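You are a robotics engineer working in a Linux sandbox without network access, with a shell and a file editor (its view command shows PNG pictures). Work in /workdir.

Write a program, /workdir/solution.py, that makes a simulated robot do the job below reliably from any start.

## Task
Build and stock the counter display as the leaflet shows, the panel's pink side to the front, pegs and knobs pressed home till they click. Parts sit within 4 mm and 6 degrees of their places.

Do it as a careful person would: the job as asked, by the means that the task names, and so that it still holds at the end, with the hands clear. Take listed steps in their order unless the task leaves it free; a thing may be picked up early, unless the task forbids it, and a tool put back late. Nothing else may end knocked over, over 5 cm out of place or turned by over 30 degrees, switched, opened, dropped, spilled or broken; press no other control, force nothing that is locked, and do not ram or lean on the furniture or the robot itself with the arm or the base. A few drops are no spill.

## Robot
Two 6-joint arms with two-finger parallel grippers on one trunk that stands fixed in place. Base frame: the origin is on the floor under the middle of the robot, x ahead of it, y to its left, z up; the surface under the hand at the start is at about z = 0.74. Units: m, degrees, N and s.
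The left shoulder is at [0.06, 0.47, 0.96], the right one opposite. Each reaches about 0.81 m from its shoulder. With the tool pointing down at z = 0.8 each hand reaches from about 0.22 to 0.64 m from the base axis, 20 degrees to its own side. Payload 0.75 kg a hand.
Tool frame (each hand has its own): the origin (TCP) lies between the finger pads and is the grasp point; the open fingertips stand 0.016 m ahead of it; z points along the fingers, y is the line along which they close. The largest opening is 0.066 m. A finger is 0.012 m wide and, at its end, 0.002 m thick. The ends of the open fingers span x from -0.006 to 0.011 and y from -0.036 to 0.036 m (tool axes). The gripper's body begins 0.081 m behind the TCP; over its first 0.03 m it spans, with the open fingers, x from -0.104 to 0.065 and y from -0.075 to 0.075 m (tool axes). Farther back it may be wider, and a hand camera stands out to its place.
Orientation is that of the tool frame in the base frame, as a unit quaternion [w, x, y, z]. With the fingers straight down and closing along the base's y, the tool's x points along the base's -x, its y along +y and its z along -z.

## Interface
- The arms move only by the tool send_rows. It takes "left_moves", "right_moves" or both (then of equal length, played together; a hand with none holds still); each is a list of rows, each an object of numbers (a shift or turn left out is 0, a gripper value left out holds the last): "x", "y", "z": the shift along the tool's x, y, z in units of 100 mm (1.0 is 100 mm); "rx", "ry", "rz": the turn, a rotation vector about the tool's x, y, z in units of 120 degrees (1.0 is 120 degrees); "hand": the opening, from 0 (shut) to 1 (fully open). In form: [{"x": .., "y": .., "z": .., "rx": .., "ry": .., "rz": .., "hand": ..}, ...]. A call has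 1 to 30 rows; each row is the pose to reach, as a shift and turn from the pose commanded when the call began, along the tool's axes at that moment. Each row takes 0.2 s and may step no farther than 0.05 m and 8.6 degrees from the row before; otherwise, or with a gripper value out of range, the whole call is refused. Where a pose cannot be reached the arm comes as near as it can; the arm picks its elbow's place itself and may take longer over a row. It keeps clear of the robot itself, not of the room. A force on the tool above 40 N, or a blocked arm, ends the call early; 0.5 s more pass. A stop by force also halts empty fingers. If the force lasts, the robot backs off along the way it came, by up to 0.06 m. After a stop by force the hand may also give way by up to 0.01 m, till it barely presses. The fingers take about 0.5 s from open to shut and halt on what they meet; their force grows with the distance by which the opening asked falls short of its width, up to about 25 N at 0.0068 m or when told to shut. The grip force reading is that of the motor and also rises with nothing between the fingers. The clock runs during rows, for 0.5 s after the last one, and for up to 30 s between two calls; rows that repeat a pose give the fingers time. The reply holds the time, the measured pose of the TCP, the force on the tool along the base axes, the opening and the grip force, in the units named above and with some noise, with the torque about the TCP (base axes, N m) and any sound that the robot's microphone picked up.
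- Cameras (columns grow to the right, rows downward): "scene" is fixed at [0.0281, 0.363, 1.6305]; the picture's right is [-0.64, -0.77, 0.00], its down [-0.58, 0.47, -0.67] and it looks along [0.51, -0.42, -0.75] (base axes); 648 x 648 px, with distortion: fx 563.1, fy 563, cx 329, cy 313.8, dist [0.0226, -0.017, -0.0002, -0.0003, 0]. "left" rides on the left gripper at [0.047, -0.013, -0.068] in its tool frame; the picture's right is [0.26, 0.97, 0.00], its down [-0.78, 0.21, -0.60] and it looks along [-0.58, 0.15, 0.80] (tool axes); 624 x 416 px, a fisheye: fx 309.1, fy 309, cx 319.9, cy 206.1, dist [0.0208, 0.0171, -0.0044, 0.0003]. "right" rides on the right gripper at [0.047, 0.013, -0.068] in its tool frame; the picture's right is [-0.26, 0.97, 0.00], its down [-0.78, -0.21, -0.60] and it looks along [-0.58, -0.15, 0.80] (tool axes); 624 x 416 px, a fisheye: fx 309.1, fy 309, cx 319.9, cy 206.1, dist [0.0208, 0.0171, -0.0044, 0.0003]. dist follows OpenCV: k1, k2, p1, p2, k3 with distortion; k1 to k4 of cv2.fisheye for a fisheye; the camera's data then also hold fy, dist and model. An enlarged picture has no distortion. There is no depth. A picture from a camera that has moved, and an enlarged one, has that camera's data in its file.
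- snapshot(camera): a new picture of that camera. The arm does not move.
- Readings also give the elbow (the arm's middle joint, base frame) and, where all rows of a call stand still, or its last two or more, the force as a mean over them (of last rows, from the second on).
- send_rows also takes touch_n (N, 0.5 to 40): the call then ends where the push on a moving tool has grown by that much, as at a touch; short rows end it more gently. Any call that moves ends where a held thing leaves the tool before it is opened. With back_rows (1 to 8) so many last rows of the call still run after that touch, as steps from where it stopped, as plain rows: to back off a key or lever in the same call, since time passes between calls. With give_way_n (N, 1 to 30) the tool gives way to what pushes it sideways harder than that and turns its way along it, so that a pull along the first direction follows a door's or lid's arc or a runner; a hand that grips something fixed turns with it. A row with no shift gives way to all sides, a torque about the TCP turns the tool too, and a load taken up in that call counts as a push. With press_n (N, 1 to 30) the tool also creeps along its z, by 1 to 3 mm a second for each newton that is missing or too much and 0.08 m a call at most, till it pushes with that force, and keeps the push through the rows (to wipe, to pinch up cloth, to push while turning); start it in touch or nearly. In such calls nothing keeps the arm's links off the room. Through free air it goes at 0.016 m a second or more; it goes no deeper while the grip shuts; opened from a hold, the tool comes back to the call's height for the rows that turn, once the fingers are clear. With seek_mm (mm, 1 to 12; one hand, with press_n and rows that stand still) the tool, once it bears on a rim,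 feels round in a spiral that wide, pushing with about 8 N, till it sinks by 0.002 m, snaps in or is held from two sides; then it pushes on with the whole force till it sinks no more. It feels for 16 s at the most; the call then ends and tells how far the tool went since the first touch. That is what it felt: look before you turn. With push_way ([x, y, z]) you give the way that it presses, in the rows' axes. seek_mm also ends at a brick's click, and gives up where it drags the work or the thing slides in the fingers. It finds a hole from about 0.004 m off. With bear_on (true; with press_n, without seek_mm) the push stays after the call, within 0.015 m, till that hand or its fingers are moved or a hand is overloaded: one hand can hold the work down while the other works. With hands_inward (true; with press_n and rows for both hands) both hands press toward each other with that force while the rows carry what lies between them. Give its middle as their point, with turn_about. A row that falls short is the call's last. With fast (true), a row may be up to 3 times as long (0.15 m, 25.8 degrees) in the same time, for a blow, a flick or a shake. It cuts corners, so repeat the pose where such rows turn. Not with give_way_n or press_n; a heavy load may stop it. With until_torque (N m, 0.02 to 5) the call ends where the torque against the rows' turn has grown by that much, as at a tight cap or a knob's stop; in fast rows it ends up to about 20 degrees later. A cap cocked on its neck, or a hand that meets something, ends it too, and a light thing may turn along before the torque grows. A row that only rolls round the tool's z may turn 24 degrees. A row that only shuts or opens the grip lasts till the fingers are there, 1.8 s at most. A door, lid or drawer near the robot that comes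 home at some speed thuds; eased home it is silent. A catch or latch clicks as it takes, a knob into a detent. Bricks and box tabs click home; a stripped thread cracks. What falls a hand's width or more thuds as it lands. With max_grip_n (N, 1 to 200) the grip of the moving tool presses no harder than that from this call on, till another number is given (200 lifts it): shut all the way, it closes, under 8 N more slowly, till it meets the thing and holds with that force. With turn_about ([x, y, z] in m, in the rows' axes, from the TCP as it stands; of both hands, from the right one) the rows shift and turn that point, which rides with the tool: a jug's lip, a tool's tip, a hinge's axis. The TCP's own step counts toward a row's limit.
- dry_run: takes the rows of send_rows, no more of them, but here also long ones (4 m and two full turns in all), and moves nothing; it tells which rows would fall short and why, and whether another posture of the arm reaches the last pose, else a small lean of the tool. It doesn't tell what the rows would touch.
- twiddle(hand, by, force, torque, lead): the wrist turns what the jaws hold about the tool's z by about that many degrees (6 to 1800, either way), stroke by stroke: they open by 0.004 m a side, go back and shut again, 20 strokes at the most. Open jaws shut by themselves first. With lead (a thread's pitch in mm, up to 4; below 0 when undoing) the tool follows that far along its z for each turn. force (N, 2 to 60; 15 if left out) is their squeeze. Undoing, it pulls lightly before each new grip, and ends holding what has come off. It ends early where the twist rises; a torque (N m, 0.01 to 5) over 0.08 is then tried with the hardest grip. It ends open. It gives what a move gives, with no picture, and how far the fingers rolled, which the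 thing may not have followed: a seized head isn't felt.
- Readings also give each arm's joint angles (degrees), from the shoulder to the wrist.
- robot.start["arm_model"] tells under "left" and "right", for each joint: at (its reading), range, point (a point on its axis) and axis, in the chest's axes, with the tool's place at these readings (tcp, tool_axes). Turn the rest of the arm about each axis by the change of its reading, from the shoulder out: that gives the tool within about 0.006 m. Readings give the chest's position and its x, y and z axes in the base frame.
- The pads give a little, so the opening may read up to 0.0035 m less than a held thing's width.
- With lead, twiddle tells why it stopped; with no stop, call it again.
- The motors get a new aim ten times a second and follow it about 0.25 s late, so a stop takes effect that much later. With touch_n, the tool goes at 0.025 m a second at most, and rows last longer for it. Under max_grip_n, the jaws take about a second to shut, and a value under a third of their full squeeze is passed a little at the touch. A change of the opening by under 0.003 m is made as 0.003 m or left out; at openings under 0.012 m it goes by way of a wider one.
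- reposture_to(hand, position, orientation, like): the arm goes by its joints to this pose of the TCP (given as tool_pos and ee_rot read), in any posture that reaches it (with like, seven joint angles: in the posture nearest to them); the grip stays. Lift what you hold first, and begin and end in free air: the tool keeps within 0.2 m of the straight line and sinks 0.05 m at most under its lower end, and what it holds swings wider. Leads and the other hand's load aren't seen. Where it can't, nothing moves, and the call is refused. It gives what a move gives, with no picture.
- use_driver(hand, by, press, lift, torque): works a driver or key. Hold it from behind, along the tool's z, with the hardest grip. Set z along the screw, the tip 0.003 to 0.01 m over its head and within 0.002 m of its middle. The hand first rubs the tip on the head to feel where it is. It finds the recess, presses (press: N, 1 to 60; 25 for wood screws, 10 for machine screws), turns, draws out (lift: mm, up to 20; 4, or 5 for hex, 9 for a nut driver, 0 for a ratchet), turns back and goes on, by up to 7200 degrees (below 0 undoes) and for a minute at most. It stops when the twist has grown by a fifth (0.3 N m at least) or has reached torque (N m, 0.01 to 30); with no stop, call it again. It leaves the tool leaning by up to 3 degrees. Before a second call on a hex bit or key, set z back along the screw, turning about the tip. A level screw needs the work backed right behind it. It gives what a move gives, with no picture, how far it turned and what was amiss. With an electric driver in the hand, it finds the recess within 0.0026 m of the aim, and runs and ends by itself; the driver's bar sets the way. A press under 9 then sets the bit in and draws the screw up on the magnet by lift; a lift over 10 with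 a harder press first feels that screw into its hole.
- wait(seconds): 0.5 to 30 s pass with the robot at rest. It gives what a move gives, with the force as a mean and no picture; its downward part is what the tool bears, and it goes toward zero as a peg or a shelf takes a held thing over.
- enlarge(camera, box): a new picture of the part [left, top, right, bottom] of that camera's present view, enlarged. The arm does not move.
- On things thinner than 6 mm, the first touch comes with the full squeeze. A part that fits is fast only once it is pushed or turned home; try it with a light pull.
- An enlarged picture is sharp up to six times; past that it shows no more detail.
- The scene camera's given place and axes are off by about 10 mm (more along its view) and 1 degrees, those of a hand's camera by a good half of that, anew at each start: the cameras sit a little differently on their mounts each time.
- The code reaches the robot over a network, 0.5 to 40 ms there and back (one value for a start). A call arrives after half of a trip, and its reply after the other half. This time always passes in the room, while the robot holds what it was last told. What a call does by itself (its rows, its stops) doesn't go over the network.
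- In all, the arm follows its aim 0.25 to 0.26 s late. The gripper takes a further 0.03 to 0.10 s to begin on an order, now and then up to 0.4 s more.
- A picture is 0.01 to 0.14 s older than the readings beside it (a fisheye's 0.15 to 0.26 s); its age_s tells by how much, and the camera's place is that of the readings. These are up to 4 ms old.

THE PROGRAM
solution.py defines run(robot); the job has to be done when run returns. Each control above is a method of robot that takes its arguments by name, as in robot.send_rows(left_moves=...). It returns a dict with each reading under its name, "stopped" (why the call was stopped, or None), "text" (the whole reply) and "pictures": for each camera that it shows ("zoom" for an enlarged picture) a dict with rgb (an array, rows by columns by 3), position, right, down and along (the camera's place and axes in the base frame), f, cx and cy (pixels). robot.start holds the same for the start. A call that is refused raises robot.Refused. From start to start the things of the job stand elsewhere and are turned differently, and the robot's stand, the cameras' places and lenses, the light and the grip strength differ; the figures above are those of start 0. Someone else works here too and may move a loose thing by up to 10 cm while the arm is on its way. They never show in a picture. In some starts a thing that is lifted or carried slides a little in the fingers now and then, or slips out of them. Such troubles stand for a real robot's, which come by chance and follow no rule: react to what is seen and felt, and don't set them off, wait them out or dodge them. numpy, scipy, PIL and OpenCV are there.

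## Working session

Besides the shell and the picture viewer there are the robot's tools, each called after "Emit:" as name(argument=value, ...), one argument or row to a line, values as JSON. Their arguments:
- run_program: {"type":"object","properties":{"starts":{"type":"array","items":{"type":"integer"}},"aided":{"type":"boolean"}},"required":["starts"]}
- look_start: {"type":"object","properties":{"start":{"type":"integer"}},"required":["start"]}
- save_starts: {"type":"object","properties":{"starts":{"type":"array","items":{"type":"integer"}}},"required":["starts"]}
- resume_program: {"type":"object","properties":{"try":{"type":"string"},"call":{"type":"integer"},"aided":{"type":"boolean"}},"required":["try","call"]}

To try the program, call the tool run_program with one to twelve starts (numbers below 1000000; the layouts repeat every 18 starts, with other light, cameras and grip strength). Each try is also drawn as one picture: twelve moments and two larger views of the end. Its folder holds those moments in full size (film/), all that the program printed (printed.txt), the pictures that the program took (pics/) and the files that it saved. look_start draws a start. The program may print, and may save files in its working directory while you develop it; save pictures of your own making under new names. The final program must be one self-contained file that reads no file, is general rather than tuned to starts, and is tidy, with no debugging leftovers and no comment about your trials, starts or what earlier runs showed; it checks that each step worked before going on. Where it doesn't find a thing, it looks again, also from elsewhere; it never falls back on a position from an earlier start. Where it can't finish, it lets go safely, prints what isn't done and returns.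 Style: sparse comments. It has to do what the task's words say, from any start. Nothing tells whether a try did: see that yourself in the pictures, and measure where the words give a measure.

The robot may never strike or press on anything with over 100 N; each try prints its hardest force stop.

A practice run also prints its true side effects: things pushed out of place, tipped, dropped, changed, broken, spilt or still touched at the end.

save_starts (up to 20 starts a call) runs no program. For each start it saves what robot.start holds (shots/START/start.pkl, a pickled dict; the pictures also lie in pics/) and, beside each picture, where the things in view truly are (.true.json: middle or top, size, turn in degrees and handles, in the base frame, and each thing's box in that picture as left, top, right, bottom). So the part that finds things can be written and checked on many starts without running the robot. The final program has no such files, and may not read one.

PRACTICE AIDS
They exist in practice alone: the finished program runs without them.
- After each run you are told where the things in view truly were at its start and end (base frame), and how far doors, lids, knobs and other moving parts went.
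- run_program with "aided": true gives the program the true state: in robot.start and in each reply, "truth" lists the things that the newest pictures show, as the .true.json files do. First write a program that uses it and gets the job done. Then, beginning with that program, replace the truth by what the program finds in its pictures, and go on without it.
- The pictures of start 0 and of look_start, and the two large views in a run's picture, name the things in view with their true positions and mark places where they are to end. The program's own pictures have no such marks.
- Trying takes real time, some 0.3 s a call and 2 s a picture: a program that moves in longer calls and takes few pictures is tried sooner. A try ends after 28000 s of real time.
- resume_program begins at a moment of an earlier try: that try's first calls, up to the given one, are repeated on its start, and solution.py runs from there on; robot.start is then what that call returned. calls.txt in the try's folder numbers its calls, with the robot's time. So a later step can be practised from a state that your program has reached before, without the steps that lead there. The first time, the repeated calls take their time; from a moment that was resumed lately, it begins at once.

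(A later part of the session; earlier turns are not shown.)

Emit:
run_program(
  starts=[128,129,130,131,132,133,134,135,136,137,138,139],
)

```text
start 128: the program ran to its end; ended at 2228 s after 1161 calls; force stops 2, the hardest at 40 N; side effects: none; picture: runs/089_start128/film.png
truly, at the start (base frame, m): display base middle [0.587, -0.096, 0.757], turned 92.0 degrees; grooved post middle [0.555, 0.28, 0.854], turned -180.0 degrees; grooved post middle [0.555, 0.21, 0.854], turned -180.0 degrees; pink peg panel middle [0.746, 0.2, 0.81], turned -90.0 degrees; header sign middle [0.695, 0.2, 0.769], turned -90.0 degrees; red hair tie card middle [0.625, -0.442, 0.784], turned -90.0 degrees; yellow hair tie card middle [0.565, -0.358, 0.784], turned -90.0 degrees; blue hair tie card middle [0.625, -0.358, 0.784], turned -90.0 degrees; purple hair tie card middle [0.565, -0.442, 0.784], turned -90.0 degrees; black elastics tub middle [0.367, -0.21, 0.761], turned 113.0 degrees; orange elastics tub middle [0.333, -0.005, 0.761], turned -173.0 degrees; green elastics tub middle [0.455, 0.006, 0.761], turned -105.0 degrees; pink post knob middle [0.461, 0.35, 0.752], turned -140.0 degrees; pink post knob middle [0.457, 0.2, 0.76], turned -107.0 degrees; display peg middle [0.466, -0.331, 0.761], turned -90.0 degrees; display peg middle [0.466, -0.377, 0.761], turned -90.0 degrees
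truly, at the end (base frame, m): display base middle [0.334, 0.01, 0.757], turned -88.0 degrees; grooved post middle [0.376, 0.155, 0.859], turned -88.0 degrees; grooved post middle [0.389, -0.129, 0.858], turned 93.0 degrees; pink peg panel middle [0.382, 0.014, 0.84], turned -87.0 degrees; header sign middle [0.382, 0.012, 0.931], turned -87.0 degrees; red hair tie card middle [0.349, 0.106, 0.855], turned -85.0 degrees; yellow hair tie card middle [0.354, 0.044, 0.858], turned -87.0 degrees; blue hair tie card middle [0.358, -0.019, 0.857], turned -87.0 degrees; purple hair tie card middle [0.359, -0.08, 0.858], turned -86.0 degrees; black elastics tub middle [0.291, 0.084, 0.783], turned 83.0 degrees; orange elastics tub middle [0.296, 0.009, 0.783], turned 39.0 degrees; green elastics tub middle [0.297, -0.067, 0.783], turned -111.0 degrees; pink post knob middle [0.376, 0.158, 0.973], turned -116.0 degrees; pink post knob middle [0.389, -0.132, 0.973], turned -11.0 degrees; display peg middle [0.352, 0.106, 0.886], turned -83.0 degrees; display peg middle [0.356, 0.044, 0.888], turned -87.0 degrees
True

start 129: the program ran to its end; ended at 1975 s after 1009 calls; force stops 1, the hardest at 40 N; side effects: none; picture: runs/089_start129/film.png
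truly, at the start (base frame, m): display base middle [0.566, -0.106, 0.757], turned -87.0 degrees; grooved post middle [0.555, 0.28, 0.854], turned -180.0 degrees; grooved post middle [0.555, 0.21, 0.854], turned -180.0 degrees; pink peg panel middle [0.746, 0.2, 0.81], turned -90.0 degrees; header sign middle [0.695, 0.2, 0.769], turned -90.0 degrees; red hair tie card middle [0.625, -0.442, 0.784], turned -90.0 degrees; yellow hair tie card middle [0.565, -0.358, 0.784], turned -90.0 degrees; blue hair tie card middle [0.625, -0.358, 0.784], turned -90.0 degrees; purple hair tie card middle [0.565, -0.442, 0.784], turned -90.0 degrees; black elastics tub middle [0.41, -0.153, 0.761], turned 78.0 degrees; orange elastics tub middle [0.589, 0.129, 0.761], turned -105.0 degrees; green elastics tub middle [0.328, -0.154, 0.761], turned -139.0 degrees; pink post knob middle [0.46, 0.248, 0.76], turned -90.0 degrees; pink post knob middle [0.361, 0.002, 0.752], turned 44.0 degrees; display peg middle [0.466, -0.331, 0.761], turned -90.0 degrees; display peg middle [0.466, -0.377, 0.761], turned -90.0 degrees
truly, at the end (base frame, m): display base middle [0.353, 0.011, 0.757], turned -91.0 degrees; grooved post middle [0.404, 0.152, 0.859], turned -91.0 degrees; grooved post middle [0.398, -0.132, 0.858], turned 89.0 degrees; pink peg panel middle [0.401, 0.011, 0.84], turned -91.0 degrees; header sign middle [0.401, 0.01, 0.931], turned -91.0 degrees; red hair tie card middle [0.375, 0.106, 0.857], turned -90.0 degrees; yellow hair tie card middle [0.374, 0.044, 0.858], turned -91.0 degrees; blue hair tie card middle [0.373, -0.019, 0.857], turned -91.0 degrees; purple hair tie card middle [0.373, -0.081, 0.857], turned -90.0 degrees; black elastics tub middle [0.314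, 0.087, 0.783], turned 167.0 degrees; orange elastics tub middle [0.312, 0.012, 0.783], turned 66.0 degrees; green elastics tub middle [0.311, -0.063, 0.783], turned -11.0 degrees; pink post knob middle [0.398, -0.135, 0.973], turned 15.0 degrees; display peg middle [0.378, 0.105, 0.887], turned -90.0 degrees; display peg middle [0.377, 0.043, 0.888], turned -91.0 degrees; display peg middle [0.375, -0.019, 0.887], turned -91.0 degrees
True

start 130: the program ran to its end; ended at 2103 s after 1048 calls; force stops 1, the hardest at 40 N; side effects: none; picture: runs/089_start130/film.png
truly, at the start (base frame, m): display base middle [0.416, -0.096, 0.757], turned 19.0 degrees; grooved post middle [0.555, 0.28, 0.854], turned -180.0 degrees; grooved post middle [0.555, 0.21, 0.854], turned -180.0 degrees; pink peg panel middle [0.746, 0.2, 0.81], turned -90.0 degrees; header sign middle [0.695, 0.2, 0.769], turned -90.0 degrees; red hair tie card middle [0.625, -0.442, 0.784], turned -90.0 degrees; yellow hair tie card middle [0.565, -0.358, 0.784], turned -90.0 degrees; blue hair tie card middle [0.625, -0.358, 0.784], turned -90.0 degrees; purple hair tie card middle [0.565, -0.442, 0.784], turned -90.0 degrees; black elastics tub middle [0.659, -0.135, 0.761], turned -161.0 degrees; orange elastics tub middle [0.388, 0.1, 0.761], turned 110.0 degrees; green elastics tub middle [0.541, 0.079, 0.761], turned -23.0 degrees; pink post knob middle [0.479, 0.28, 0.756], turned -3.0 degrees; pink post knob middle [0.45, 0.068, 0.752], turned -13.0 degrees; display peg middle [0.466, -0.331, 0.761], turned -90.0 degrees; display peg middle [0.466, -0.377, 0.761], turned -90.0 degrees
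truly, at the end (base frame, m): display base middle [0.342, 0.01, 0.757], turned -87.0 degrees; grooved post middle [0.383, 0.155, 0.859], turned -87.0 degrees; grooved post middle [0.397, -0.129, 0.858], turned 93.0 degrees; pink peg panel middle [0.39, 0.014, 0.84], turned -87.0 degrees; header sign middle [0.39, 0.013, 0.931], turned -87.0 degrees; red hair tie card middle [0.357, 0.106, 0.858], turned -86.0 degrees; yellow hair tie card middle [0.361, 0.044, 0.857], turned -87.0 degrees; blue hair tie card middle [0.364, -0.018, 0.858], turned -87.0 degrees; purple hair tie card middle [0.367, -0.08, 0.857], turned -87.0 degrees; black elastics tub middle [0.299, 0.082, 0.783], turned -125.0 degrees; orange elastics tub middle [0.303, 0.009, 0.783], turned -58.0 degrees; green elastics tub middle [0.306, -0.065, 0.783], turned 154.0 degrees; pink post knob middle [0.383, 0.158, 0.973], turned -70.0 degrees; pink post knob middle [0.398, -0.132, 0.973], turned -82.0 degrees; display peg middle [0.36, 0.106, 0.888], turned -87.0 degrees; display peg middle [0.363, 0.044, 0.887], turned -86.0 degrees
True

start 131: the program ran to its end; ended at 1996 s after 1008 calls; force stops 1, the hardest at 40 N; side effects: none; picture: runs/089_start131/film.png
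truly, at the start (base frame, m): display base middle [0.585, -0.051, 0.757], turned -91.0 degrees; grooved post middle [0.555, 0.28, 0.854], turned -180.0 degrees; grooved post middle [0.555, 0.21, 0.854], turned -180.0 degrees; pink peg panel middle [0.746, 0.2, 0.81], turned -90.0 degrees; header sign middle [0.695, 0.2, 0.769], turned -90.0 degrees; red hair tie card middle [0.625, -0.442, 0.784], turned -90.0 degrees; yellow hair tie card middle [0.565, -0.358, 0.784], turned -90.0 degrees; blue hair tie card middle [0.625, -0.358, 0.784], turned -90.0 degrees; purple hair tie card middle [0.565, -0.442, 0.784], turned -90.0 degrees; black elastics tub middle [0.337, 0.014, 0.761], turned 135.0 degrees; orange elastics tub middle [0.682, -0.354, 0.761], turned 120.0 degrees; green elastics tub middle [0.339, 0.193, 0.761], turned 75.0 degrees; pink post knob middle [0.444, 0.238, 0.76], turned 45.0 degrees; pink post knob middle [0.416, 0.014, 0.752], turned 173.0 degrees; display peg middle [0.466, -0.331, 0.761], turned -90.0 degrees; display peg middle [0.466, -0.377, 0.761], turned -90.0 degrees
truly, at the end (base frame, m): display base middle [0.333, 0.011, 0.757], turned -90.0 degrees; grooved post middle [0.38, 0.153, 0.859], turned -90.0 degrees; grooved post middle [0.381, -0.131, 0.858], turned 90.0 degrees; pink peg panel middle [0.38, 0.011, 0.84], turned -90.0 degrees; header sign middle [0.38, 0.011, 0.931], turned -90.0 degrees; red hair tie card middle [0.351, 0.103, 0.857], turned -88.0 degrees; yellow hair tie card middle [0.352, 0.042, 0.858], turned -89.0 degrees; blue hair tie card middle [0.352, -0.021, 0.857], turned -89.0 degrees; purple hair tie card middle [0.352, -0.083, 0.858], turned -89.0 degrees; black elastics tub middle [0.293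, 0.085, 0.783], turned -154.0 degrees; orange elastics tub middle [0.293, 0.01, 0.783], turned 155.0 degrees; green elastics tub middle [0.294, -0.064, 0.783], turned -153.0 degrees; pink post knob middle [0.379, 0.156, 0.973], turned 98.0 degrees; pink post knob middle [0.381, -0.134, 0.973], turned 4.0 degrees; display peg middle [0.354, 0.103, 0.887], turned -88.0 degrees; display peg middle [0.355, 0.041, 0.888], turned -88.0 degrees
True

start 132: the program ran to its end; ended at 2131 s after 1126 calls; force stops 6, the hardest at 40 N; side effects: none; picture: runs/089_start132/film.png
truly, at the start (base frame, m): display base middle [0.577, -0.071, 0.757], turned 90.0 degrees; grooved post middle [0.555, 0.28, 0.854], turned -180.0 degrees; grooved post middle [0.555, 0.21, 0.854], turned -180.0 degrees; pink peg panel middle [0.746, 0.2, 0.81], turned -90.0 degrees; header sign middle [0.695, 0.2, 0.769], turned -90.0 degrees; red hair tie card middle [0.625, -0.442, 0.784], turned -90.0 degrees; yellow hair tie card middle [0.565, -0.358, 0.784], turned -90.0 degrees; blue hair tie card middle [0.625, -0.358, 0.784], turned -90.0 degrees; purple hair tie card middle [0.565, -0.442, 0.784], turned -90.0 degrees; black elastics tub middle [0.393, 0.206, 0.761], turned 9.0 degrees; orange elastics tub middle [0.376, -0.051, 0.761], turned 50.0 degrees; green elastics tub middle [0.393, 0.123, 0.761], turned -21.0 degrees; pink post knob middle [0.46, 0.248, 0.76], turned -90.0 degrees; pink post knob middle [0.427, 0.019, 0.752], turned 119.0 degrees; display peg middle [0.466, -0.331, 0.761], turned -90.0 degrees; display peg middle [0.466, -0.377, 0.761], turned -90.0 degrees
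truly, at the end (base frame, m): display base middle [0.34, 0.008, 0.757], turned -93.0 degrees; grooved post middle [0.395, 0.148, 0.859], turned -93.0 degrees; grooved post middle [0.38, -0.136, 0.858], turned 87.0 degrees; pink peg panel middle [0.387, 0.007, 0.84], turned -93.0 degrees; header sign middle [0.387, 0.007, 0.931], turned -93.0 degrees; red hair tie card middle [0.364, 0.103, 0.858], turned -93.0 degrees; yellow hair tie card middle [0.361, 0.04, 0.857], turned -93.0 degrees; blue hair tie card middle [0.358, -0.022, 0.858], turned -93.0 degrees; purple hair tie card middle [0.355, -0.084, 0.857], turned -92.0 degrees; black elastics tub middle [0.304, 0.086, 0.783], turned 115.0 degrees; orange elastics tub middle [0.299, 0.011, 0.783], turned -161.0 degrees; green elastics tub middle [0.295, -0.063, 0.783], turned 46.0 degrees; pink post knob middle [0.395, 0.151, 0.973], turned -66.0 degrees; pink post knob middle [0.38, -0.139, 0.973], turned 179.0 degrees; display peg middle [0.367, 0.102, 0.888], turned -93.0 degrees; display peg middle [0.364, 0.04, 0.887], turned -92.0 degrees
True

start 133: the program ran to its end; ended at 2074 s after 1035 calls; force stops 5, the hardest at 40 N; side effects: none; picture: runs/089_start133/film.png
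truly, at the start (base frame, m): display base middle [0.593, -0.125, 0.757], turned -93.0 degrees; grooved post middle [0.555, 0.28, 0.854], turned -180.0 degrees; grooved post middle [0.555, 0.21, 0.854], turned -180.0 degrees; pink peg panel middle [0.746, 0.2, 0.81], turned -90.0 degrees; header sign middle [0.695, 0.2, 0.769], turned -90.0 degrees; red hair tie card middle [0.625, -0.442, 0.784], turned -90.0 degrees; yellow hair tie card middle [0.565, -0.358, 0.784], turned -90.0 degrees; blue hair tie card middle [0.625, -0.358, 0.784], turned -90.0 degrees; purple hair tie card middle [0.565, -0.442, 0.784], turned -90.0 degrees; black elastics tub middle [0.414, -0.186, 0.761], turned -135.0 degrees; orange elastics tub middle [0.426, -0.077, 0.761], turned 47.0 degrees; green elastics tub middle [0.57, 0.105, 0.761], turned 68.0 degrees; pink post knob middle [0.457, 0.251, 0.76], turned -91.0 degrees; pink post knob middle [0.457, 0.197, 0.76], turned -93.0 degrees; display peg middle [0.466, -0.331, 0.761], turned -90.0 degrees; display peg middle [0.466, -0.377, 0.761], turned -90.0 degrees
truly, at the end (base frame, m): display base middle [0.337, 0.01, 0.757], turned -87.0 degrees; grooved post middle [0.379, 0.154, 0.858], turned -87.0 degrees; grooved post middle [0.392, -0.13, 0.858], turned 92.0 degrees; pink peg panel middle [0.385, 0.013, 0.84], turned -87.0 degrees; header sign middle [0.385, 0.013, 0.931], turned -87.0 degrees; red hair tie card middle [0.352, 0.105, 0.857], turned -86.0 degrees; yellow hair tie card middle [0.357, 0.042, 0.858], turned -87.0 degrees; blue hair tie card middle [0.359, -0.019, 0.857], turned -87.0 degrees; purple hair tie card middle [0.361, -0.081, 0.857], turned -87.0 degrees; black elastics tub middle [0.293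, 0.083, 0.783], turned -60.0 degrees; orange elastics tub middle [0.298, 0.009, 0.783], turned 161.0 degrees; green elastics tub middle [0.301, -0.068, 0.783], turned 81.0 degrees; pink post knob middle [0.379, 0.157, 0.973], turned -180.0 degrees; pink post knob middle [0.392, -0.133, 0.973], turned -67.0 degrees; display peg middle [0.356, 0.105, 0.887], turned -86.0 degrees; display peg middle [0.359, 0.043, 0.888], turned -87.0 degrees
True

start 134: the program ran to its end; ended at 2251 s after 1160 calls; force stops 5, the hardest at 40 N; side effects: none; picture: runs/089_start134/film.png
truly, at the start (base frame, m): display base middle [0.581, -0.136, 0.757], turned -88.0 degrees; grooved post middle [0.555, 0.28, 0.854], turned -180.0 degrees; grooved post middle [0.555, 0.21, 0.854], turned -180.0 degrees; pink peg panel middle [0.746, 0.2, 0.81], turned -90.0 degrees; header sign middle [0.695, 0.2, 0.769], turned -90.0 degrees; red hair tie card middle [0.625, -0.442, 0.784], turned -90.0 degrees; yellow hair tie card middle [0.565, -0.358, 0.784], turned -90.0 degrees; blue hair tie card middle [0.625, -0.358, 0.784], turned -90.0 degrees; purple hair tie card middle [0.565, -0.442, 0.784], turned -90.0 degrees; black elastics tub middle [0.612, 0.084, 0.761], turned -1.0 degrees; orange elastics tub middle [0.452, -0.024, 0.761], turned -113.0 degrees; green elastics tub middle [0.398, 0.326, 0.761], turned -108.0 degrees; pink post knob middle [0.45, 0.242, 0.76], turned -169.0 degrees; pink post knob middle [0.455, 0.185, 0.76], turned -163.0 degrees; display peg middle [0.466, -0.331, 0.761], turned -90.0 degrees; display peg middle [0.466, -0.377, 0.761], turned -90.0 degrees
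truly, at the end (base frame, m): display base middle [0.332, 0.014, 0.757], turned -87.0 degrees; grooved post middle [0.371, 0.158, 0.858], turned -86.0 degrees; grooved post middle [0.389, -0.125, 0.859], turned 94.0 degrees; pink peg panel middle [0.38, 0.017, 0.84], turned -86.0 degrees; header sign middle [0.379, 0.017, 0.931], turned -87.0 degrees; red hair tie card middle [0.348, 0.108, 0.858], turned -86.0 degrees; yellow hair tie card middle [0.349, 0.046, 0.857], turned -86.0 degrees; blue hair tie card middle [0.354, -0.017, 0.857], turned -87.0 degrees; purple hair tie card middle [0.357, -0.078, 0.858], turned -86.0 degrees; black elastics tub middle [0.288, 0.087, 0.783], turned 71.0 degrees; orange elastics tub middle [0.291, 0.012, 0.783], turned 98.0 degrees; green elastics tub middle [0.296, -0.064, 0.783], turned -156.0 degrees; pink post knob middle [0.371, 0.161, 0.973], turned 13.0 degrees; pink post knob middle [0.389, -0.128, 0.973], turned -170.0 degrees; display peg middle [0.349, 0.108, 0.888], turned -86.0 degrees; display peg middle [0.352, 0.046, 0.887], turned -85.0 degrees
True

start 135: the program ran to its end; ended at 2263 s after 1168 calls; force stops 5, the hardest at 40 N; side effects: none; picture: runs/089_start135/film.png
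truly, at the start (base frame, m): display base middle [0.64, -0.129, 0.757], turned 98.0 degrees; grooved post middle [0.555, 0.28, 0.854], turned -180.0 degrees; grooved post middle [0.555, 0.21, 0.854], turned -180.0 degrees; pink peg panel middle [0.746, 0.2, 0.81], turned -90.0 degrees; header sign middle [0.695, 0.2, 0.769], turned -90.0 degrees; red hair tie card middle [0.625, -0.442, 0.784], turned -90.0 degrees; yellow hair tie card middle [0.565, -0.358, 0.784], turned -90.0 degrees; blue hair tie card middle [0.625, -0.358, 0.784], turned -90.0 degrees; purple hair tie card middle [0.565, -0.442, 0.784], turned -90.0 degrees; black elastics tub middle [0.516, 0.097, 0.761], turned -58.0 degrees; orange elastics tub middle [0.503, -0.26, 0.761], turned -177.0 degrees; green elastics tub middle [0.375, -0.324, 0.761], turned 89.0 degrees; pink post knob middle [0.402, 0.293, 0.752], turned 83.0 degrees; pink post knob middle [0.458, 0.104, 0.752], turned -138.0 degrees; display peg middle [0.466, -0.331, 0.761], turned -90.0 degrees; display peg middle [0.466, -0.377, 0.761], turned -90.0 degrees
truly, at the end (base frame, m): display base middle [0.343, 0.011, 0.757], turned -87.0 degrees; grooved post middle [0.383, 0.156, 0.859], turned -87.0 degrees; grooved post middle [0.399, -0.128, 0.858], turned 93.0 degrees; pink peg panel middle [0.391, 0.015, 0.84], turned -87.0 degrees; header sign middle [0.391, 0.012, 0.931], turned -87.0 degrees; red hair tie card middle [0.359, 0.107, 0.857], turned -85.0 degrees; yellow hair tie card middle [0.363, 0.044, 0.858], turned -86.0 degrees; blue hair tie card middle [0.366, -0.017, 0.857], turned -86.0 degrees; purple hair tie card middle [0.37, -0.079, 0.858], turned -86.0 degrees; black elastics tub middle [0.299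, 0.084, 0.783], turned 115.0 degrees; orange elastics tub middle [0.304, 0.01, 0.783], turned -143.0 degrees; green elastics tub middle [0.308, -0.065, 0.783], turned 121.0 degrees; pink post knob middle [0.383, 0.159, 0.973], turned 54.0 degrees; pink post knob middle [0.399, -0.131, 0.973], turned 83.0 degrees; display peg middle [0.361, 0.107, 0.887], turned -85.0 degrees; display peg middle [0.364, 0.045, 0.888], turned -86.0 degrees
True

start 136: the program ran to its end; ended at 2044 s after 1015 calls; force stops 2, the hardest at 40 N; side effects: none; picture: runs/089_start136/film.png
truly, at the start (base frame, m): display base middle [0.531, -0.116, 0.757], turned 85.0 degrees; grooved post middle [0.555, 0.28, 0.854], turned -180.0 degrees; grooved post middle [0.555, 0.21, 0.854], turned -180.0 degrees; pink peg panel middle [0.746, 0.2, 0.81], turned -90.0 degrees; header sign middle [0.695, 0.2, 0.769], turned -90.0 degrees; red hair tie card middle [0.625, -0.442, 0.784], turned -90.0 degrees; yellow hair tie card middle [0.565, -0.358, 0.784], turned -90.0 degrees; blue hair tie card middle [0.625, -0.358, 0.784], turned -90.0 degrees; purple hair tie card middle [0.565, -0.442, 0.784], turned -90.0 degrees; black elastics tub middle [0.36, -0.265, 0.761], turned -139.0 degrees; orange elastics tub middle [0.381, -0.408, 0.761], turned 151.0 degrees; green elastics tub middle [0.398, 0.005, 0.761], turned 162.0 degrees; pink post knob middle [0.46, 0.248, 0.76], turned -90.0 degrees; pink post knob middle [0.327, 0.016, 0.752], turned -31.0 degrees; display peg middle [0.466, -0.331, 0.761], turned -90.0 degrees; display peg middle [0.466, -0.377, 0.761], turned -90.0 degrees
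truly, at the end (base frame, m): display base middle [0.346, 0.015, 0.757], turned -86.0 degrees; grooved post middle [0.384, 0.16, 0.859], turned -86.0 degrees; grooved post middle [0.404, -0.123, 0.858], turned 94.0 degrees; pink peg panel middle [0.394, 0.018, 0.84], turned -86.0 degrees; header sign middle [0.394, 0.017, 0.931], turned -86.0 degrees; red hair tie card middle [0.36, 0.109, 0.857], turned -85.0 degrees; yellow hair tie card middle [0.364, 0.046, 0.857], turned -85.0 degrees; blue hair tie card middle [0.367, -0.014, 0.857], turned -85.0 degrees; purple hair tie card middle [0.376, -0.077, 0.857], turned -86.0 degrees; black elastics tub middle [0.301, 0.088, 0.783], turned 63.0 degrees; orange elastics tub middle [0.306, 0.013, 0.783], turned -159.0 degrees; green elastics tub middle [0.311, -0.063, 0.783], turned 178.0 degrees; pink post knob middle [0.383, 0.163, 0.973], turned -54.0 degrees; pink post knob middle [0.404, -0.126, 0.973], turned 134.0 degrees; display peg middle [0.362, 0.108, 0.887], turned -84.0 degrees; display peg middle [0.367, 0.047, 0.887], turned -85.0 degrees
True

start 137: the program ran to its end; ended at 1905 s after 990 calls; force stops 4, the hardest at 40 N; side effects: none; picture: runs/089_start137/film.png
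truly, at the start (base frame, m): display base middle [0.354, -0.033, 0.757], turned -180.0 degrees; grooved post middle [0.555, 0.28, 0.854], turned -180.0 degrees; grooved post middle [0.555, 0.21, 0.854], turned -180.0 degrees; pink peg panel middle [0.746, 0.2, 0.81], turned -90.0 degrees; header sign middle [0.695, 0.2, 0.769], turned -90.0 degrees; red hair tie card middle [0.625, -0.442, 0.784], turned -90.0 degrees; yellow hair tie card middle [0.565, -0.358, 0.784], turned -90.0 degrees; blue hair tie card middle [0.625, -0.358, 0.784], turned -90.0 degrees; purple hair tie card middle [0.565, -0.442, 0.784], turned -90.0 degrees; black elastics tub middle [0.362, 0.131, 0.761], turned 100.0 degrees; orange elastics tub middle [0.392, -0.16, 0.761], turned 13.0 degrees; green elastics tub middle [0.615, 0.18, 0.761], turned 121.0 degrees; pink post knob middle [0.504, 0.343, 0.754], turned 42.0 degrees; pink post knob middle [0.464, 0.235, 0.76], turned 71.0 degrees; display peg middle [0.466, -0.331, 0.761], turned -90.0 degrees; display peg middle [0.466, -0.377, 0.761], turned -90.0 degrees
truly, at the end (base frame, m): display base middle [0.346, 0.009, 0.757], turned -91.0 degrees; grooved post middle [0.397, 0.15, 0.859], turned -91.0 degrees; grooved post middle [0.391, -0.134, 0.858], turned 88.0 degrees; pink peg panel middle [0.394, 0.01, 0.84], turned -91.0 degrees; header sign middle [0.393, 0.009, 0.931], turned -91.0 degrees; red hair tie card middle [0.366, 0.103, 0.858], turned -90.0 degrees; yellow hair tie card middle [0.366, 0.041, 0.857], turned -90.0 degrees; blue hair tie card middle [0.365, -0.021, 0.858], turned -90.0 degrees; purple hair tie card middle [0.364, -0.082, 0.858], turned -90.0 degrees; black elastics tub middle [0.307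, 0.084, 0.783], turned -71.0 degrees; orange elastics tub middle [0.306, 0.011, 0.783], turned 41.0 degrees; green elastics tub middle [0.305, -0.064, 0.783], turned 109.0 degrees; pink post knob middle [0.397, 0.153, 0.973], turned -91.0 degrees; pink post knob middle [0.39, -0.137, 0.973], turned 84.0 degrees; display peg middle [0.37, 0.103, 0.888], turned 87.0 degrees; display peg middle [0.369, 0.041, 0.887], turned -90.0 degrees
True

start 138: the program ran to its end; ended at 2261 s after 1088 calls; force stops 3, the hardest at 40 N; side effects: none; picture: runs/089_start138/film.png
truly, at the start (base frame, m): display base middle [0.605, -0.123, 0.757], turned -84.0 degrees; grooved post middle [0.555, 0.28, 0.854], turned -180.0 degrees; grooved post middle [0.555, 0.21, 0.854], turned -180.0 degrees; pink peg panel middle [0.746, 0.2, 0.81], turned -90.0 degrees; header sign middle [0.695, 0.2, 0.769], turned -90.0 degrees; red hair tie card middle [0.625, -0.442, 0.784], turned -90.0 degrees; yellow hair tie card middle [0.565, -0.358, 0.784], turned -90.0 degrees; blue hair tie card middle [0.625, -0.358, 0.784], turned -90.0 degrees; purple hair tie card middle [0.565, -0.442, 0.784], turned -90.0 degrees; black elastics tub middle [0.421, -0.162, 0.761], turned 88.0 degrees; orange elastics tub middle [0.455, -0.254, 0.761], turned -89.0 degrees; green elastics tub middle [0.296, -0.088, 0.761], turned -178.0 degrees; pink post knob middle [0.348, 0.211, 0.752], turned 81.0 degrees; pink post knob middle [0.459, 0.196, 0.76], turned -94.0 degrees; display peg middle [0.466, -0.331, 0.761], turned -90.0 degrees; display peg middle [0.466, -0.377, 0.761], turned -90.0 degrees
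truly, at the end (base frame, m): display base middle [0.341, 0.008, 0.757], turned -87.0 degrees; grooved post middle [0.382, 0.152, 0.859], turned -87.0 degrees; grooved post middle [0.395, -0.132, 0.858], turned 93.0 degrees; pink peg panel middle [0.388, 0.012, 0.84], turned -87.0 degrees; header sign middle [0.388, 0.01, 0.931], turned -87.0 degrees; red hair tie card middle [0.355, 0.103, 0.858], turned -86.0 degrees; yellow hair tie card middle [0.36, 0.042, 0.857], turned -87.0 degrees; blue hair tie card middle [0.363, -0.021, 0.858], turned -87.0 degrees; purple hair tie card middle [0.368, -0.082, 0.858], turned -86.0 degrees; black elastics tub middle [0.298, 0.082, 0.783], turned 81.0 degrees; orange elastics tub middle [0.299, 0.006, 0.783], turned 42.0 degrees; green elastics tub middle [0.304, -0.067, 0.783], turned 73.0 degrees; pink post knob middle [0.381, 0.155, 0.973], turned -124.0 degrees; pink post knob middle [0.395, -0.135, 0.973], turned 120.0 degrees; display peg middle [0.359, 0.104, 0.888], turned -87.0 degrees; display peg middle [0.362, 0.042, 0.887], turned -15.0 degrees
True

start 139: the program ran to its end; ended at 2057 s after 1048 calls; force stops 2, the hardest at 40 N; side effects: none; picture: runs/089_start139/film.png
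truly, at the start (base frame, m): display base middle [0.547, -0.081, 0.757], turned -74.0 degrees; grooved post middle [0.555, 0.28, 0.854], turned -180.0 degrees; grooved post middle [0.555, 0.21, 0.854], turned -180.0 degrees; pink peg panel middle [0.746, 0.2, 0.81], turned -90.0 degrees; header sign middle [0.695, 0.2, 0.769], turned -90.0 degrees; red hair tie card middle [0.625, -0.442, 0.784], turned -90.0 degrees; yellow hair tie card middle [0.565, -0.358, 0.784], turned -90.0 degrees; blue hair tie card middle [0.625, -0.358, 0.784], turned -90.0 degrees; purple hair tie card middle [0.565, -0.442, 0.784], turned -90.0 degrees; black elastics tub middle [0.348, -0.373, 0.761], turned 83.0 degrees; orange elastics tub middle [0.344, -0.209, 0.761], turned -3.0 degrees; green elastics tub middle [0.358, -0.065, 0.761], turned -90.0 degrees; pink post knob middle [0.378, 0.301, 0.752], turned -71.0 degrees; pink post knob middle [0.443, 0.202, 0.76], turned 103.0 degrees; display peg middle [0.466, -0.331, 0.761], turned -90.0 degrees; display peg middle [0.466, -0.377, 0.761], turned -90.0 degrees
truly, at the end (base frame, m): display base middle [0.344, 0.013, 0.757], turned -88.0 degrees; grooved post middle [0.387, 0.156, 0.859], turned -88.0 degrees; grooved post middle [0.397, -0.128, 0.858], turned 93.0 degrees; pink peg panel middle [0.391, 0.016, 0.84], turned -88.0 degrees; header sign middle [0.391, 0.014, 0.931], turned -88.0 degrees; red hair tie card middle [0.362, 0.109, 0.856], turned -86.0 degrees; yellow hair tie card middle [0.364, 0.046, 0.857], turned -88.0 degrees; blue hair tie card middle [0.364, -0.015, 0.857], turned -87.0 degrees; purple hair tie card middle [0.367, -0.078, 0.858], turned -88.0 degrees; black elastics tub middle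 [0.303, 0.087, 0.783], turned -145.0 degrees; orange elastics tub middle [0.303, 0.011, 0.783], turned 31.0 degrees; green elastics tub middle [0.307, -0.065, 0.783], turned 101.0 degrees; pink post knob middle [0.386, 0.159, 0.973], turned -38.0 degrees; pink post knob middle [0.397, -0.131, 0.973], turned -147.0 degrees; display peg middle [0.363, 0.108, 0.887], turned -84.0 degrees; display peg middle [0.365, 0.046, 0.887], turned -88.0 degrees
True
```

```bash
cd /workdir; python3 /tmp/pl.py "089"; ./st 089 | grep -v "^#" | head -120
```

```text
089_start132 h 0.85 u-10.5 g25.2 sw 16 tilt 31 n 11 max  3.2 st 0 w 6.4 4.0 x -1.0 0.1 
089_start132 h 0.85 u-10.6 g25.5 sw 17 tilt 32 n 55 max 13.6 st 5 w 6.6 6.6 x -0.8 -1.5 the header did not come up
089_start134 h 0.85 u-10.8 g25.6 sw 19 tilt 32 n 20 max 11.1 st 2 w 6.7 3.8 x -1.1 -4.0 
089_start133 h 0.85 u-10.7 g27.6 sw 17 tilt 32 n 25 max 13.6 st 5 w 6.6 3.8 x -2.0 -5.4 
089_start128 h 0.81 u-20.7 g28.6 sw 14 tilt 36 n 19 max  9.6 st 2 w 6.0 4.0 x -1.8 -2.7 
089_start130 h 0.85 u-10.8 g33.3 sw 16 tilt 33 n 19 max  9.4 st 1 w 5.8 3.8 x -0.6 -2.1 
089_start137 h 0.81 u-20.8 g33.3 sw 15 tilt 36 n 14 max  6.4 st 3 w 5.1 4.0 x -1.8 -1.4 
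089_start135 h 0.81 u-20.8 g33.4 sw 16 tilt 36 n 20 max 13.1 st 2 w 5.9 3.8 x -1.9 -2.9 
089_start129 h 0.81 u-20.6 g33.5 sw 14 tilt 36 n 15 max  5.8 st 0 w 5.6 4.0 x -2.7 -3.4 
089_start131 h 0.81 u-20.6 g33.5 sw 14 tilt 35 n 14 max  4.4 st 0 w 5.4 3.8 x -2.0 -2.1 
089_start136 h 0.85 u-10.7 g33.5 sw 17 tilt 32 n 13 max  4.9 st 0 w 6.0 4.0 x -2.5 -3.6 
089_start138 h 0.85 u-10.7 g33.6 sw 16 tilt 32 n 19 max  9.8 st 3 w 5.7 3.9 x -2.0 -3.4 
089_start139 h 0.81 u-20.6 g33.8 sw 14 tilt 36 n 21 max 12.0 st 1 w 5.5 4.0 x -1.8 -2.2 
089_start132 p -0.88 u-21.7 g25.6 sw 31 tilt 28 n 14 max  4.2 st 0 w 11.9 4.4 x -1.4 -10.3 
089_start134 p -0.88 u-21.8 g25.6 sw 32 tilt 27 n 10 max  8.1 st 2 w 12.5 0.0 x 0.0 -1.1 the panel is not where it was
089_start134 p -0.88 u-21.7 g25.7 sw 32 tilt 27 n 14 max  5.2 st 0 w 12.5 4.5 x -1.0 -11.2 
089_start134 p -0.88 u-23.1 g25.8 sw 35 tilt 28 n 13 max  9.6 st 3 w 12.5 0.0 x -0.3 -7.8 the panel is not where it was
089_start133 p -0.88 u-21.6 g27.7 sw 33 tilt 28 n 14 max  4.3 st 0 w 11.9 4.6 x -0.9 -14.4 
089_start128 p -0.88 u-21.5 g28.5 sw 30 tilt 28 n 13 max  3.1 st 0 w 10.8 4.4 x -2.3 -10.5 
089_start129 p -0.88 u-21.1 g33.2 sw 30 tilt 27 n 15 max  7.7 st 1 w 11.6 4.3 x -1.7 -17.7 
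089_start136 p -0.88 u-21.8 g33.3 sw 32 tilt 28 n 14 max  7.7 st 2 w 11.5 4.3 x -2.3 -15.6 
089_start135 p -0.88 u-21.8 g33.4 sw 31 tilt 28 n 16 max  6.2 st 1 w 11.2 4.2 x -1.1 -12.5 
089_start130 p -0.88 u-22.0 g33.5 sw 31 tilt 28 n 12 max  3.2 st 0 w 11.0 4.3 x -1.5 -7.0 
089_start131 p -0.88 u-21.9 g33.5 sw 31 tilt 28 n 14 max 10.1 st 1 w 11.2 4.3 x -0.9 -10.3 
089_start139 p -0.88 u-21.7 g33.5 sw 31 tilt 28 n 15 max  7.2 st 1 w 11.5 4.3 x -1.2 -11.4 
089_start137 p -0.88 u-22.1 g33.7 sw 32 tilt 28 n 15 max  7.3 st 1 w 12.0 4.4 x -1.9 -16.7 
089_start138 p -0.88 u-21.6 g33.8 sw 30 tilt 28 n 15 max  4.7 st 0 w 11.6 4.3 x -2.0 -17.2 
== runs/089_start128 True | STEP drawingback t=2220.5 13:31:12 calls 1161
   placingthebase: the orange tub is not where it was
== runs/089_start129 True | STEP drawingback t=1967.6 13:26:00 calls 1009
== runs/089_start130 True | STEP drawingback t=2095.7 13:28:49 calls 1048
== runs/089_start131 True | STEP drawingback t=1988.7 13:27:21 calls 1008
== runs/089_start132 True | STEP drawingback t=2123.8 13:29:20 calls 1126
   header: the header did not come up
== runs/089_start133 True | STEP drawingback t=2065.8 13:28:15 calls 1035
   rightknob: the right arm was stopped on its way
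== runs/089_start134 True | STEP drawingback t=2243.9 13:34:02 calls 1160
   makingready: the fingers missed the knob
   panel: the panel is not where it was
   panel: the panel is not where it was
   peg3: the left arm was stopped on its way
== runs/089_start135 True | STEP drawingback t=2255.5 13:34:32 calls 1168
   peg1: the peg does not click
== runs/089_start136 True | STEP drawingback t=2036.9 13:28:36 calls 1015
== runs/089_start137 True | STEP drawingback t=1898.3 13:23:12 calls 990
== runs/089_start138 True | STEP drawingback t=2253.3 13:31:27 calls 1088
   leftknob: the knob is not where it was
   rightknob: out of the left arm's reach
   rightknob: no way to set the knob down
   rightknob: no way to set the knob down
   greentub: the left hand finds no place to look from
== runs/089_start139 True | STEP drawingback t=2049.1 13:28:56 calls 1048
```

```bash
cd /workdir; awk '/^STEP panel/,/^STEP peg1/' runs/089_start134/log.txt | grep -v "^#" | grep -v "   see" | cut -c1-150 | head -80
```

```text
STEP panel t=708.0 12:57:17
GRASP panel left [-23.1 3.9 -11.0] z [0.39 0.57 -0.73] x [-0.88 -0.00 -0.48] -11.22
  > at panel [0.4 -0.4 -0.2][0.3 0.0 0.3] [16 62 33 19 44 -73]
  > pull 2.4 0.0 [-0.3 -0.2 0.1] 0.0125 [10 -4 -8]
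  > pull 3.2 0.0 [-0.3 -1.4 2.2] 0.0122 [29 -10 -6]
  > pull 3.2 0.0 [-0.6 -1.4 2.4] 0.0122 [35 -10 -7]
  > pull 4.0 0.0 [-1.4 -1.2 2.5] 0.0122 [16 -5 -8]
  > pull 4.8 0.0 [-1.0 -1.7 3.4] 0.0122 [2 -1 -9]
  > pull 5.3 0.0 [-0.6 -1.7 4.8] 0.0122 [18 -6 -10]
  > pull 5.6 0.6 [-1.8 -2.2 5.0] 0.0118 [14 -5 -10]
  > pull 6.4 0.0 [-2.2 -1.9 4.9] 0.0115 [14 -3 2]
  > pull 7.4 0.0 [-0.5 -1.5 4.3] 0.0118 [9 -2 1]
  > pull 8.5 0.0 [0.1 -2.1 5.8] 0.0118 [11 -3 -11]
  > pull 8.7 1.5 [-2.8 -3.9 8.3] 0.0112 [10 -4 -12]
  > pull 8.5 3.5 [-7.8 -3.3 7.6] 0.0099 [14 -5 -13]
  > pull 9.6 2.5 [1.6 -0.1 40.8] 0.0 [11 -3 2]
the panel is not where it was
GRASP panel left [-21.8 10.2 -11.1] z [0.39 0.53 -0.76] x [-0.88 -0.03 -0.47] -11.38
  > at panel [-0.5 0.1 -0.6][0.1 0.2 0.1] [17 62 33 17 44 -72]
  > pull 2.4 0.0 [0.0 -0.4 1.1] 0.0125 [13 -5 -8]
  > pull 2.8 0.0 [-0.8 -0.7 0.9] 0.0122 [6 -2 -9]
  > pull 3.8 0.0 [-0.6 -0.3 3.3] 0.0122 [12 -4 -9]
  > pull 3.6 0.0 [-0.8 -1.1 4.7] 0.0122 [33 -10 -7]
  > pull 3.8 0.6 [-2.2 -1.2 4.8] 0.0118 [24 -8 -10]
  > pull 4.7 0.7 [-3.1 -1.1 4.7] 0.0115 [19 -7 -10]
  > pull 5.6 0.0 [-2.4 -1.1 3.6] 0.0115 [15 -3 4]
  > pull 7.0 0.0 [-0.1 -0.8 5.1] 0.0118 [34 -10 -8]
  > pull 7.3 0.9 [-1.1 -0.8 5.1] 0.0115 [16 -6 -12]
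  > pull 8.1 0.0 [5.5 0.8 31.7] 0.0 [9 -2 2]
the panel is not where it was
GRASP panel left [-114.6 5.6 -11.3] z [0.54 0.63 -0.56] x [0.72 0.00 0.69] -14.08
  > at panel [0.2 -0.5 -1.0][-0.0 0.0 0.2] [3 65 33 44 50 93]
  > tipped 5.4680763788205855
GRASP panel left [-21.7 8.9 -11.0] z [0.39 0.53 -0.75] x [-0.88 -0.02 -0.47] -11.3
  > at panel [0.4 0.1 -0.4][-0.1 -0.1 -0.1] [17 61 35 18 42 -73]
  > pull 2.4 0.0 [-1.0 -0.1 -0.2] 0.0125 [24 -8 -7]
  > pull 3.3 0.0 [-1.0 -0.1 0.2] 0.0122 [13 -4 -7]
  > pull 4.1 0.0 [0.1 -0.8 3.0] 0.0125 [18 -7 -7]
  > pull 3.7 0.0 [-1.0 -1.5 4.2] 0.0122 [4 -2 -10]
  > pull 4.1 0.1 [-1.7 -1.4 4.0] 0.0118 [5 -3 -10]
  > pull 5.1 0.1 [-1.2 -1.9 6.8] 0.0122 [5 -2 -10]
  > pull 4.7 2.3 [-6.2 -2.8 9.5] 0.0106 [2 -3 -10]
  > pull 4.3 4.5 [-11.2 -1.3 11.6] 0.0093 [4 -2 -10]
  > pull 4.1 6.5 [-14.7 0.2 14.5] 0.0086 [17 -7 -8]
  > pull 3.5 9.2 [-20.2 0.0 16.7] 0.0077 [1 -2 -9]
  > pull 5.2 11.0 [-21.9 2.6 26.4] 0.0048 [10 -3 -7]
  > pull 3.7 11.0 [-22.7 4.8 31.3] 0.0045 [8 -2 -8]
  > pull 4.6 11.0 [-21.8 4.8 42.4] 0.0045 [21 -5 -5]
  > pull 2.8 11.0 [-22.6 5.0 45.5] 0.0045 [10 -4 -8]
  > taken panel aside [400.5 186.7 -0.5 417.4 188.4 -0.6] gaps [-156.5 -144.2] sd [7.75 7.98 7.26] tilt [29.8 -1.6 4.2]
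  > regarded panel aside [-3.5 8.7 0.0 -1.6 10.4 0.0] gaps [31.6 2.7] sd [1.55 1.17 0.81] tilt [-0.1 6.1 0.4]
  > across [-0.86 -0.27 0.43] [0.70 -0.64 0.31]
  > seen panel aside [1.8 0.3 -0.0 3.2 0.3 -0.0] gaps [6.9 7.0] sd [0.62 0.78 0.37] tilt [0.0 -0.0 0.3]
  > seen panel aside [1.6 0.7 -0.0 3.6 0.8 -0.0] gaps [8.6 9.9] sd [0.36 0.39 0.33] tilt [0.3 -0.3 0.4]
  > eased panel aside [0.3 0.6 -0.0 0.7 0.6 -0.0] gaps [1.8 0.9] sd [0.39 0.41 0.36] tilt [0.0 0.2 0.1]
  > pecked panel aside [-0.9 0.8 -0.0 -0.6 0.8 -0.0] gaps [-7.9 -9.5] sd [0.44 0.45 0.40] tilt [-0.3 0.3 0.1]
  > seen panel aside [0.4 0.5 -0.0 -0.5 0.4 -0.0] gaps [-6.6 -9.2] sd [1.01 0.69 0.67] tilt [-0.1 0.5 -0.2]
  > seen panel aside [0.6 0.8 -0.0 0.6 0.8 -0.0] gaps [-52.2 -52.3] sd [0.91 0.64 0.57] tilt [0.6 0.0 -0.0]
  > seen panel aside [0.3 0.4 -0.0 -0.7 0.4 -0.0] gaps [-97.9 -98.2] sd [0.78 0.58 0.57] tilt [-0.1 0.1 -0.2]
  > seen panel aside [0.0 0.0 -0.0 -0.3 0.0 0.0] gaps [-135.1 -135.4] sd [1.06 0.61 0.68] tilt [-0.0 0.1 -0.1]
  > pushed panel aside [-0.3 1.8 -0.0 -0.1 1.8 -0.0] gaps [-157.4 -159.5] sd [1.09 0.66 0.74] tilt [-0.0 0.4 0.0]
  > seen panel aside [-0.5 1.6 -0.0 -0.3 1.6 -0.0] gaps [-156.7 -159.5] sd [1.07 0.64 0.73] tilt [-0.0 0.6 0.0]
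  > left panel 0.96 251 [0.1 -0.1 -1.0][0.1 0.2 -0.0]
CHECKPOINT panel 435
STEP peg1 t=915.6 13:01:48
```

```bash
cd /workdir; awk '/^STEP leftknob/,/^STEP blackt/' runs/089_start138/log.txt | grep -v "^#" | grep -v "   see" | cut -c1-170 | head -90;  awk '/^STEP greentub/,/^STEP lastlook/' runs/089_start138/log.txt | grep -v "^#" | grep -v "   see" | cut -c1-170 | head -40
```

```text
STEP leftknob t=1659.5 13:18:46
GRASP knob left [0.0 0.0 -5.5] z [0.00 0.00 -1.00] x [-0.10 0.99 0.00] 0.11
the knob is not where it was
GRASP knob left [0.0 0.0 -5.5] z [0.00 0.00 -1.00] x [0.50 -0.87 0.00] 0.02
  > at knob [0.2 -0.6 -0.1][0.1 0.0 -0.1] [29 21 127 5 30 144]
  > lift 0 [-0.4 0.1 8.6]
  > lift 0 [-0.0 -0.5 16.9]
  > lift 0 [0.0 0.9 45.9]
  > regarded knob aside [-0.0 0.2 -0.0] gaps [21.4] sd [1.05 0.66 0.52] tilt [3.6 0.1 -0.2]
  > across [-0.86 -0.51 0.03] [-0.20 -0.98 -0.02]
  > seen knob aside [1.9 0.6 0.0] gaps [5.8] sd [0.30 0.65 0.23] tilt [0.1 -0.4 -0.4]
  > seen knob aside [1.4 1.1 0.0] gaps [4.0] sd [0.28 0.31 0.17] tilt [-0.9 -1.1 -0.2]
  > eased knob aside [-0.2 -0.4 0.0] gaps [4.1] sd [0.34 0.37 0.26] tilt [0.2 0.1 -0.2]
  > pecked knob aside [-0.9 -1.4 -0.0] gaps [-5.6] sd [0.37 0.39 0.30] tilt [0.2 -0.1 0.2]
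  > seen knob aside [-1.0 -1.1 -0.0] gaps [-5.5] sd [0.57 0.37 0.22] tilt [-0.6 0.1 0.2]
  > press 2.0 2.0 [0.2 -0.3 -2.8] None [-2 1 6] None [-0.0 -1.0 4.4]
  > press 4.5 4.5 [0.5 -0.5 -3.1] None [4 -5 16] None [-2.9 2.1 -2.6]
  > press 7.0 7.0 [0.3 -0.3 -3.8] None [2 -3 15] None [-1.9 1.6 0.9]
  > left knob 0.63 70 [-0.3 0.5 0.7][0.0 0.0 -0.0]
CHECKPOINT leftknob 885
STEP rightknob t=1796.6 13:21:53
GRASP knob left [3.1 0.0 -4.1] z [0.77 0.00 -0.64] x [-0.64 0.00 -0.77] -1.22
  > at knob [0.2 -0.6 0.5][0.1 0.1 0.3] [45 25 140 -117 29 156]
  > lift 0 [0.3 0.1 7.6]
  > lift 0 [0.3 0.3 15.1]
  > lift 0 [-0.7 0.1 45.0]
  > regarded knob aside [6.6 -6.6 -0.0] gaps [21.6] sd [1.02 1.38 0.45] tilt [3.7 -38.5 1.5]
out of the left arm's reach
no way to set the knob down
no way to set the knob down
GRASP knob left [-2.5 -1.8 -4.1] z [-0.62 -0.45 -0.64] x [0.52 0.38 -0.77] -0.98
  > at knob [0.2 0.2 0.0][-0.1 0.2 0.0] [16 42 106 40 71 -155]
  > lift 0 [-0.6 -0.1 8.2]
  > lift 0 [-0.1 -0.4 16.0]
  > lift 0 [-1.3 -0.1 45.0]
  > regarded knob aside [1.3 -3.0 -0.0] gaps [22.7] sd [0.59 1.30 0.44] tilt [-0.0 2.6 -0.1]
  > across [-0.27 -0.96 0.04] [-0.96 0.20 -0.20]
  > tracked [0.47 42.50] [0.79 72.00]
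  > seen knob aside [-0.7 -0.1 0.0] gaps [11.6] sd [1.53 0.48 0.57] tilt [4.4 -2.5 -3.1]
  > seen knob aside [-0.7 -0.0 0.0] gaps [16.0] sd [0.28 0.36 0.23] tilt [2.9 -1.9 -2.5]
  > eased knob aside [1.1 -0.1 -0.0] gaps [3.3] sd [0.45 0.52 0.44] tilt [-0.1 -0.2 0.1]
  > eased knob aside [1.1 -0.1 -0.0] gaps [3.0] sd [0.46 0.52 0.45] tilt [-0.2 -0.1 0.1]
  > eased knob aside [-0.1 -0.2 0.0] gaps [2.7] sd [0.47 0.53 0.46] tilt [-0.0 0.4 0.2]
  > pecked knob aside [-0.9 -1.3 0.0] gaps [-6.7] sd [0.49 0.55 0.48] tilt [-0.0 0.3 -0.3]
  > seen knob aside [-1.0 -1.4 0.0] gaps [-6.2] sd [0.30 0.71 0.21] tilt [-0.1 -0.0 -0.4]
  > press 2.0 2.0 [-0.3 -2.0 -1.5] None [4 -6 9] None [-2.7 0.6 -4.3]
  > press 4.5 4.5 [0.1 -1.9 -2.0] None [-0 -0 10] None [-1.0 -0.3 1.5]
  > press 7.0 7.0 [0.1 -1.4 -2.3] None [0 -2 12] None [-2.0 0.2 0.8]
  > press 9.5 9.5 [-0.7 -1.4 -3.2] None [1 -1 16] None [-1.5 0.9 -1.7]
  > left knob 0.81 92 [-0.2 0.1 1.0][0.2 -0.5 0.0]
CHECKPOINT rightknob 966
STEP blacktub t=1998.4 13:26:17
STEP greentub t=2163.3 13:29:49
GRASP green tub right [0.0 0.0 -18.0] z [-0.04 0.34 -0.94] x [-0.10 0.93 0.34] 0.36
  > at green tub [0.4 0.0 -0.4][-0.0 0.1 0.1] [-32 18 134 13 50 14]
  > lift 0 [-0.2 -0.4 6.3]
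  > lift 0 [-0.2 -0.3 12.6]
  > lift 0 [-0.0 -0.5 44.1]
the left hand finds no place to look from
  > regarded green tub aside [-3.0 -1.5 0.0] gaps [20.2] sd [0.94 1.18 0.66] tilt [-0.9 -0.3 0.1]
  > across [-0.36 0.74 0.57] [-0.49 0.63 0.61]
  > seen green tub aside [-1.1 -0.9 0.0] gaps [7.8] sd [0.72 0.95 0.61] tilt [0.0 -0.1 -0.0]
  > seen green tub aside [-1.1 -1.2 0.0] gaps [7.3] sd [0.62 0.86 0.57] tilt [0.1 -0.1 0.1]
  > eased green tub aside [-1.2 -1.6 0.0] gaps [1.8] sd [0.63 0.86 0.58] tilt [-0.2 -0.6 -0.0]
  > eased green tub aside [-0.3 0.3 -0.0] gaps [1.8] sd [0.64 0.86 0.58] tilt [-0.1 -0.0 -0.1]
  > pecked green tub aside [0.5 0.0 -0.0] gaps [-6.7] sd [0.65 0.87 0.59] tilt [0.0 -0.2 -0.1]
  > seen green tub aside [0.7 0.0 -0.0] gaps [-6.8] sd [0.76 0.89 0.69] tilt [0.1 -0.1 0.1]
  > pushed green tub aside [0.4 -0.3 0.0] gaps [-12.7] sd [0.77 0.90 0.70] tilt [0.0 0.1 0.1]
  > seen green tub aside [0.8 -0.3 0.0] gaps [-13.0] sd [0.85 0.92 0.73] tilt [0.3 -0.0 0.1]
  > left green tub 0.85 162 [0.1 0.7 -1.1][-0.2 0.3 -0.0]
CHECKPOINT greentub 1074
STEP lastlook t=2228.7 13:31:06
```

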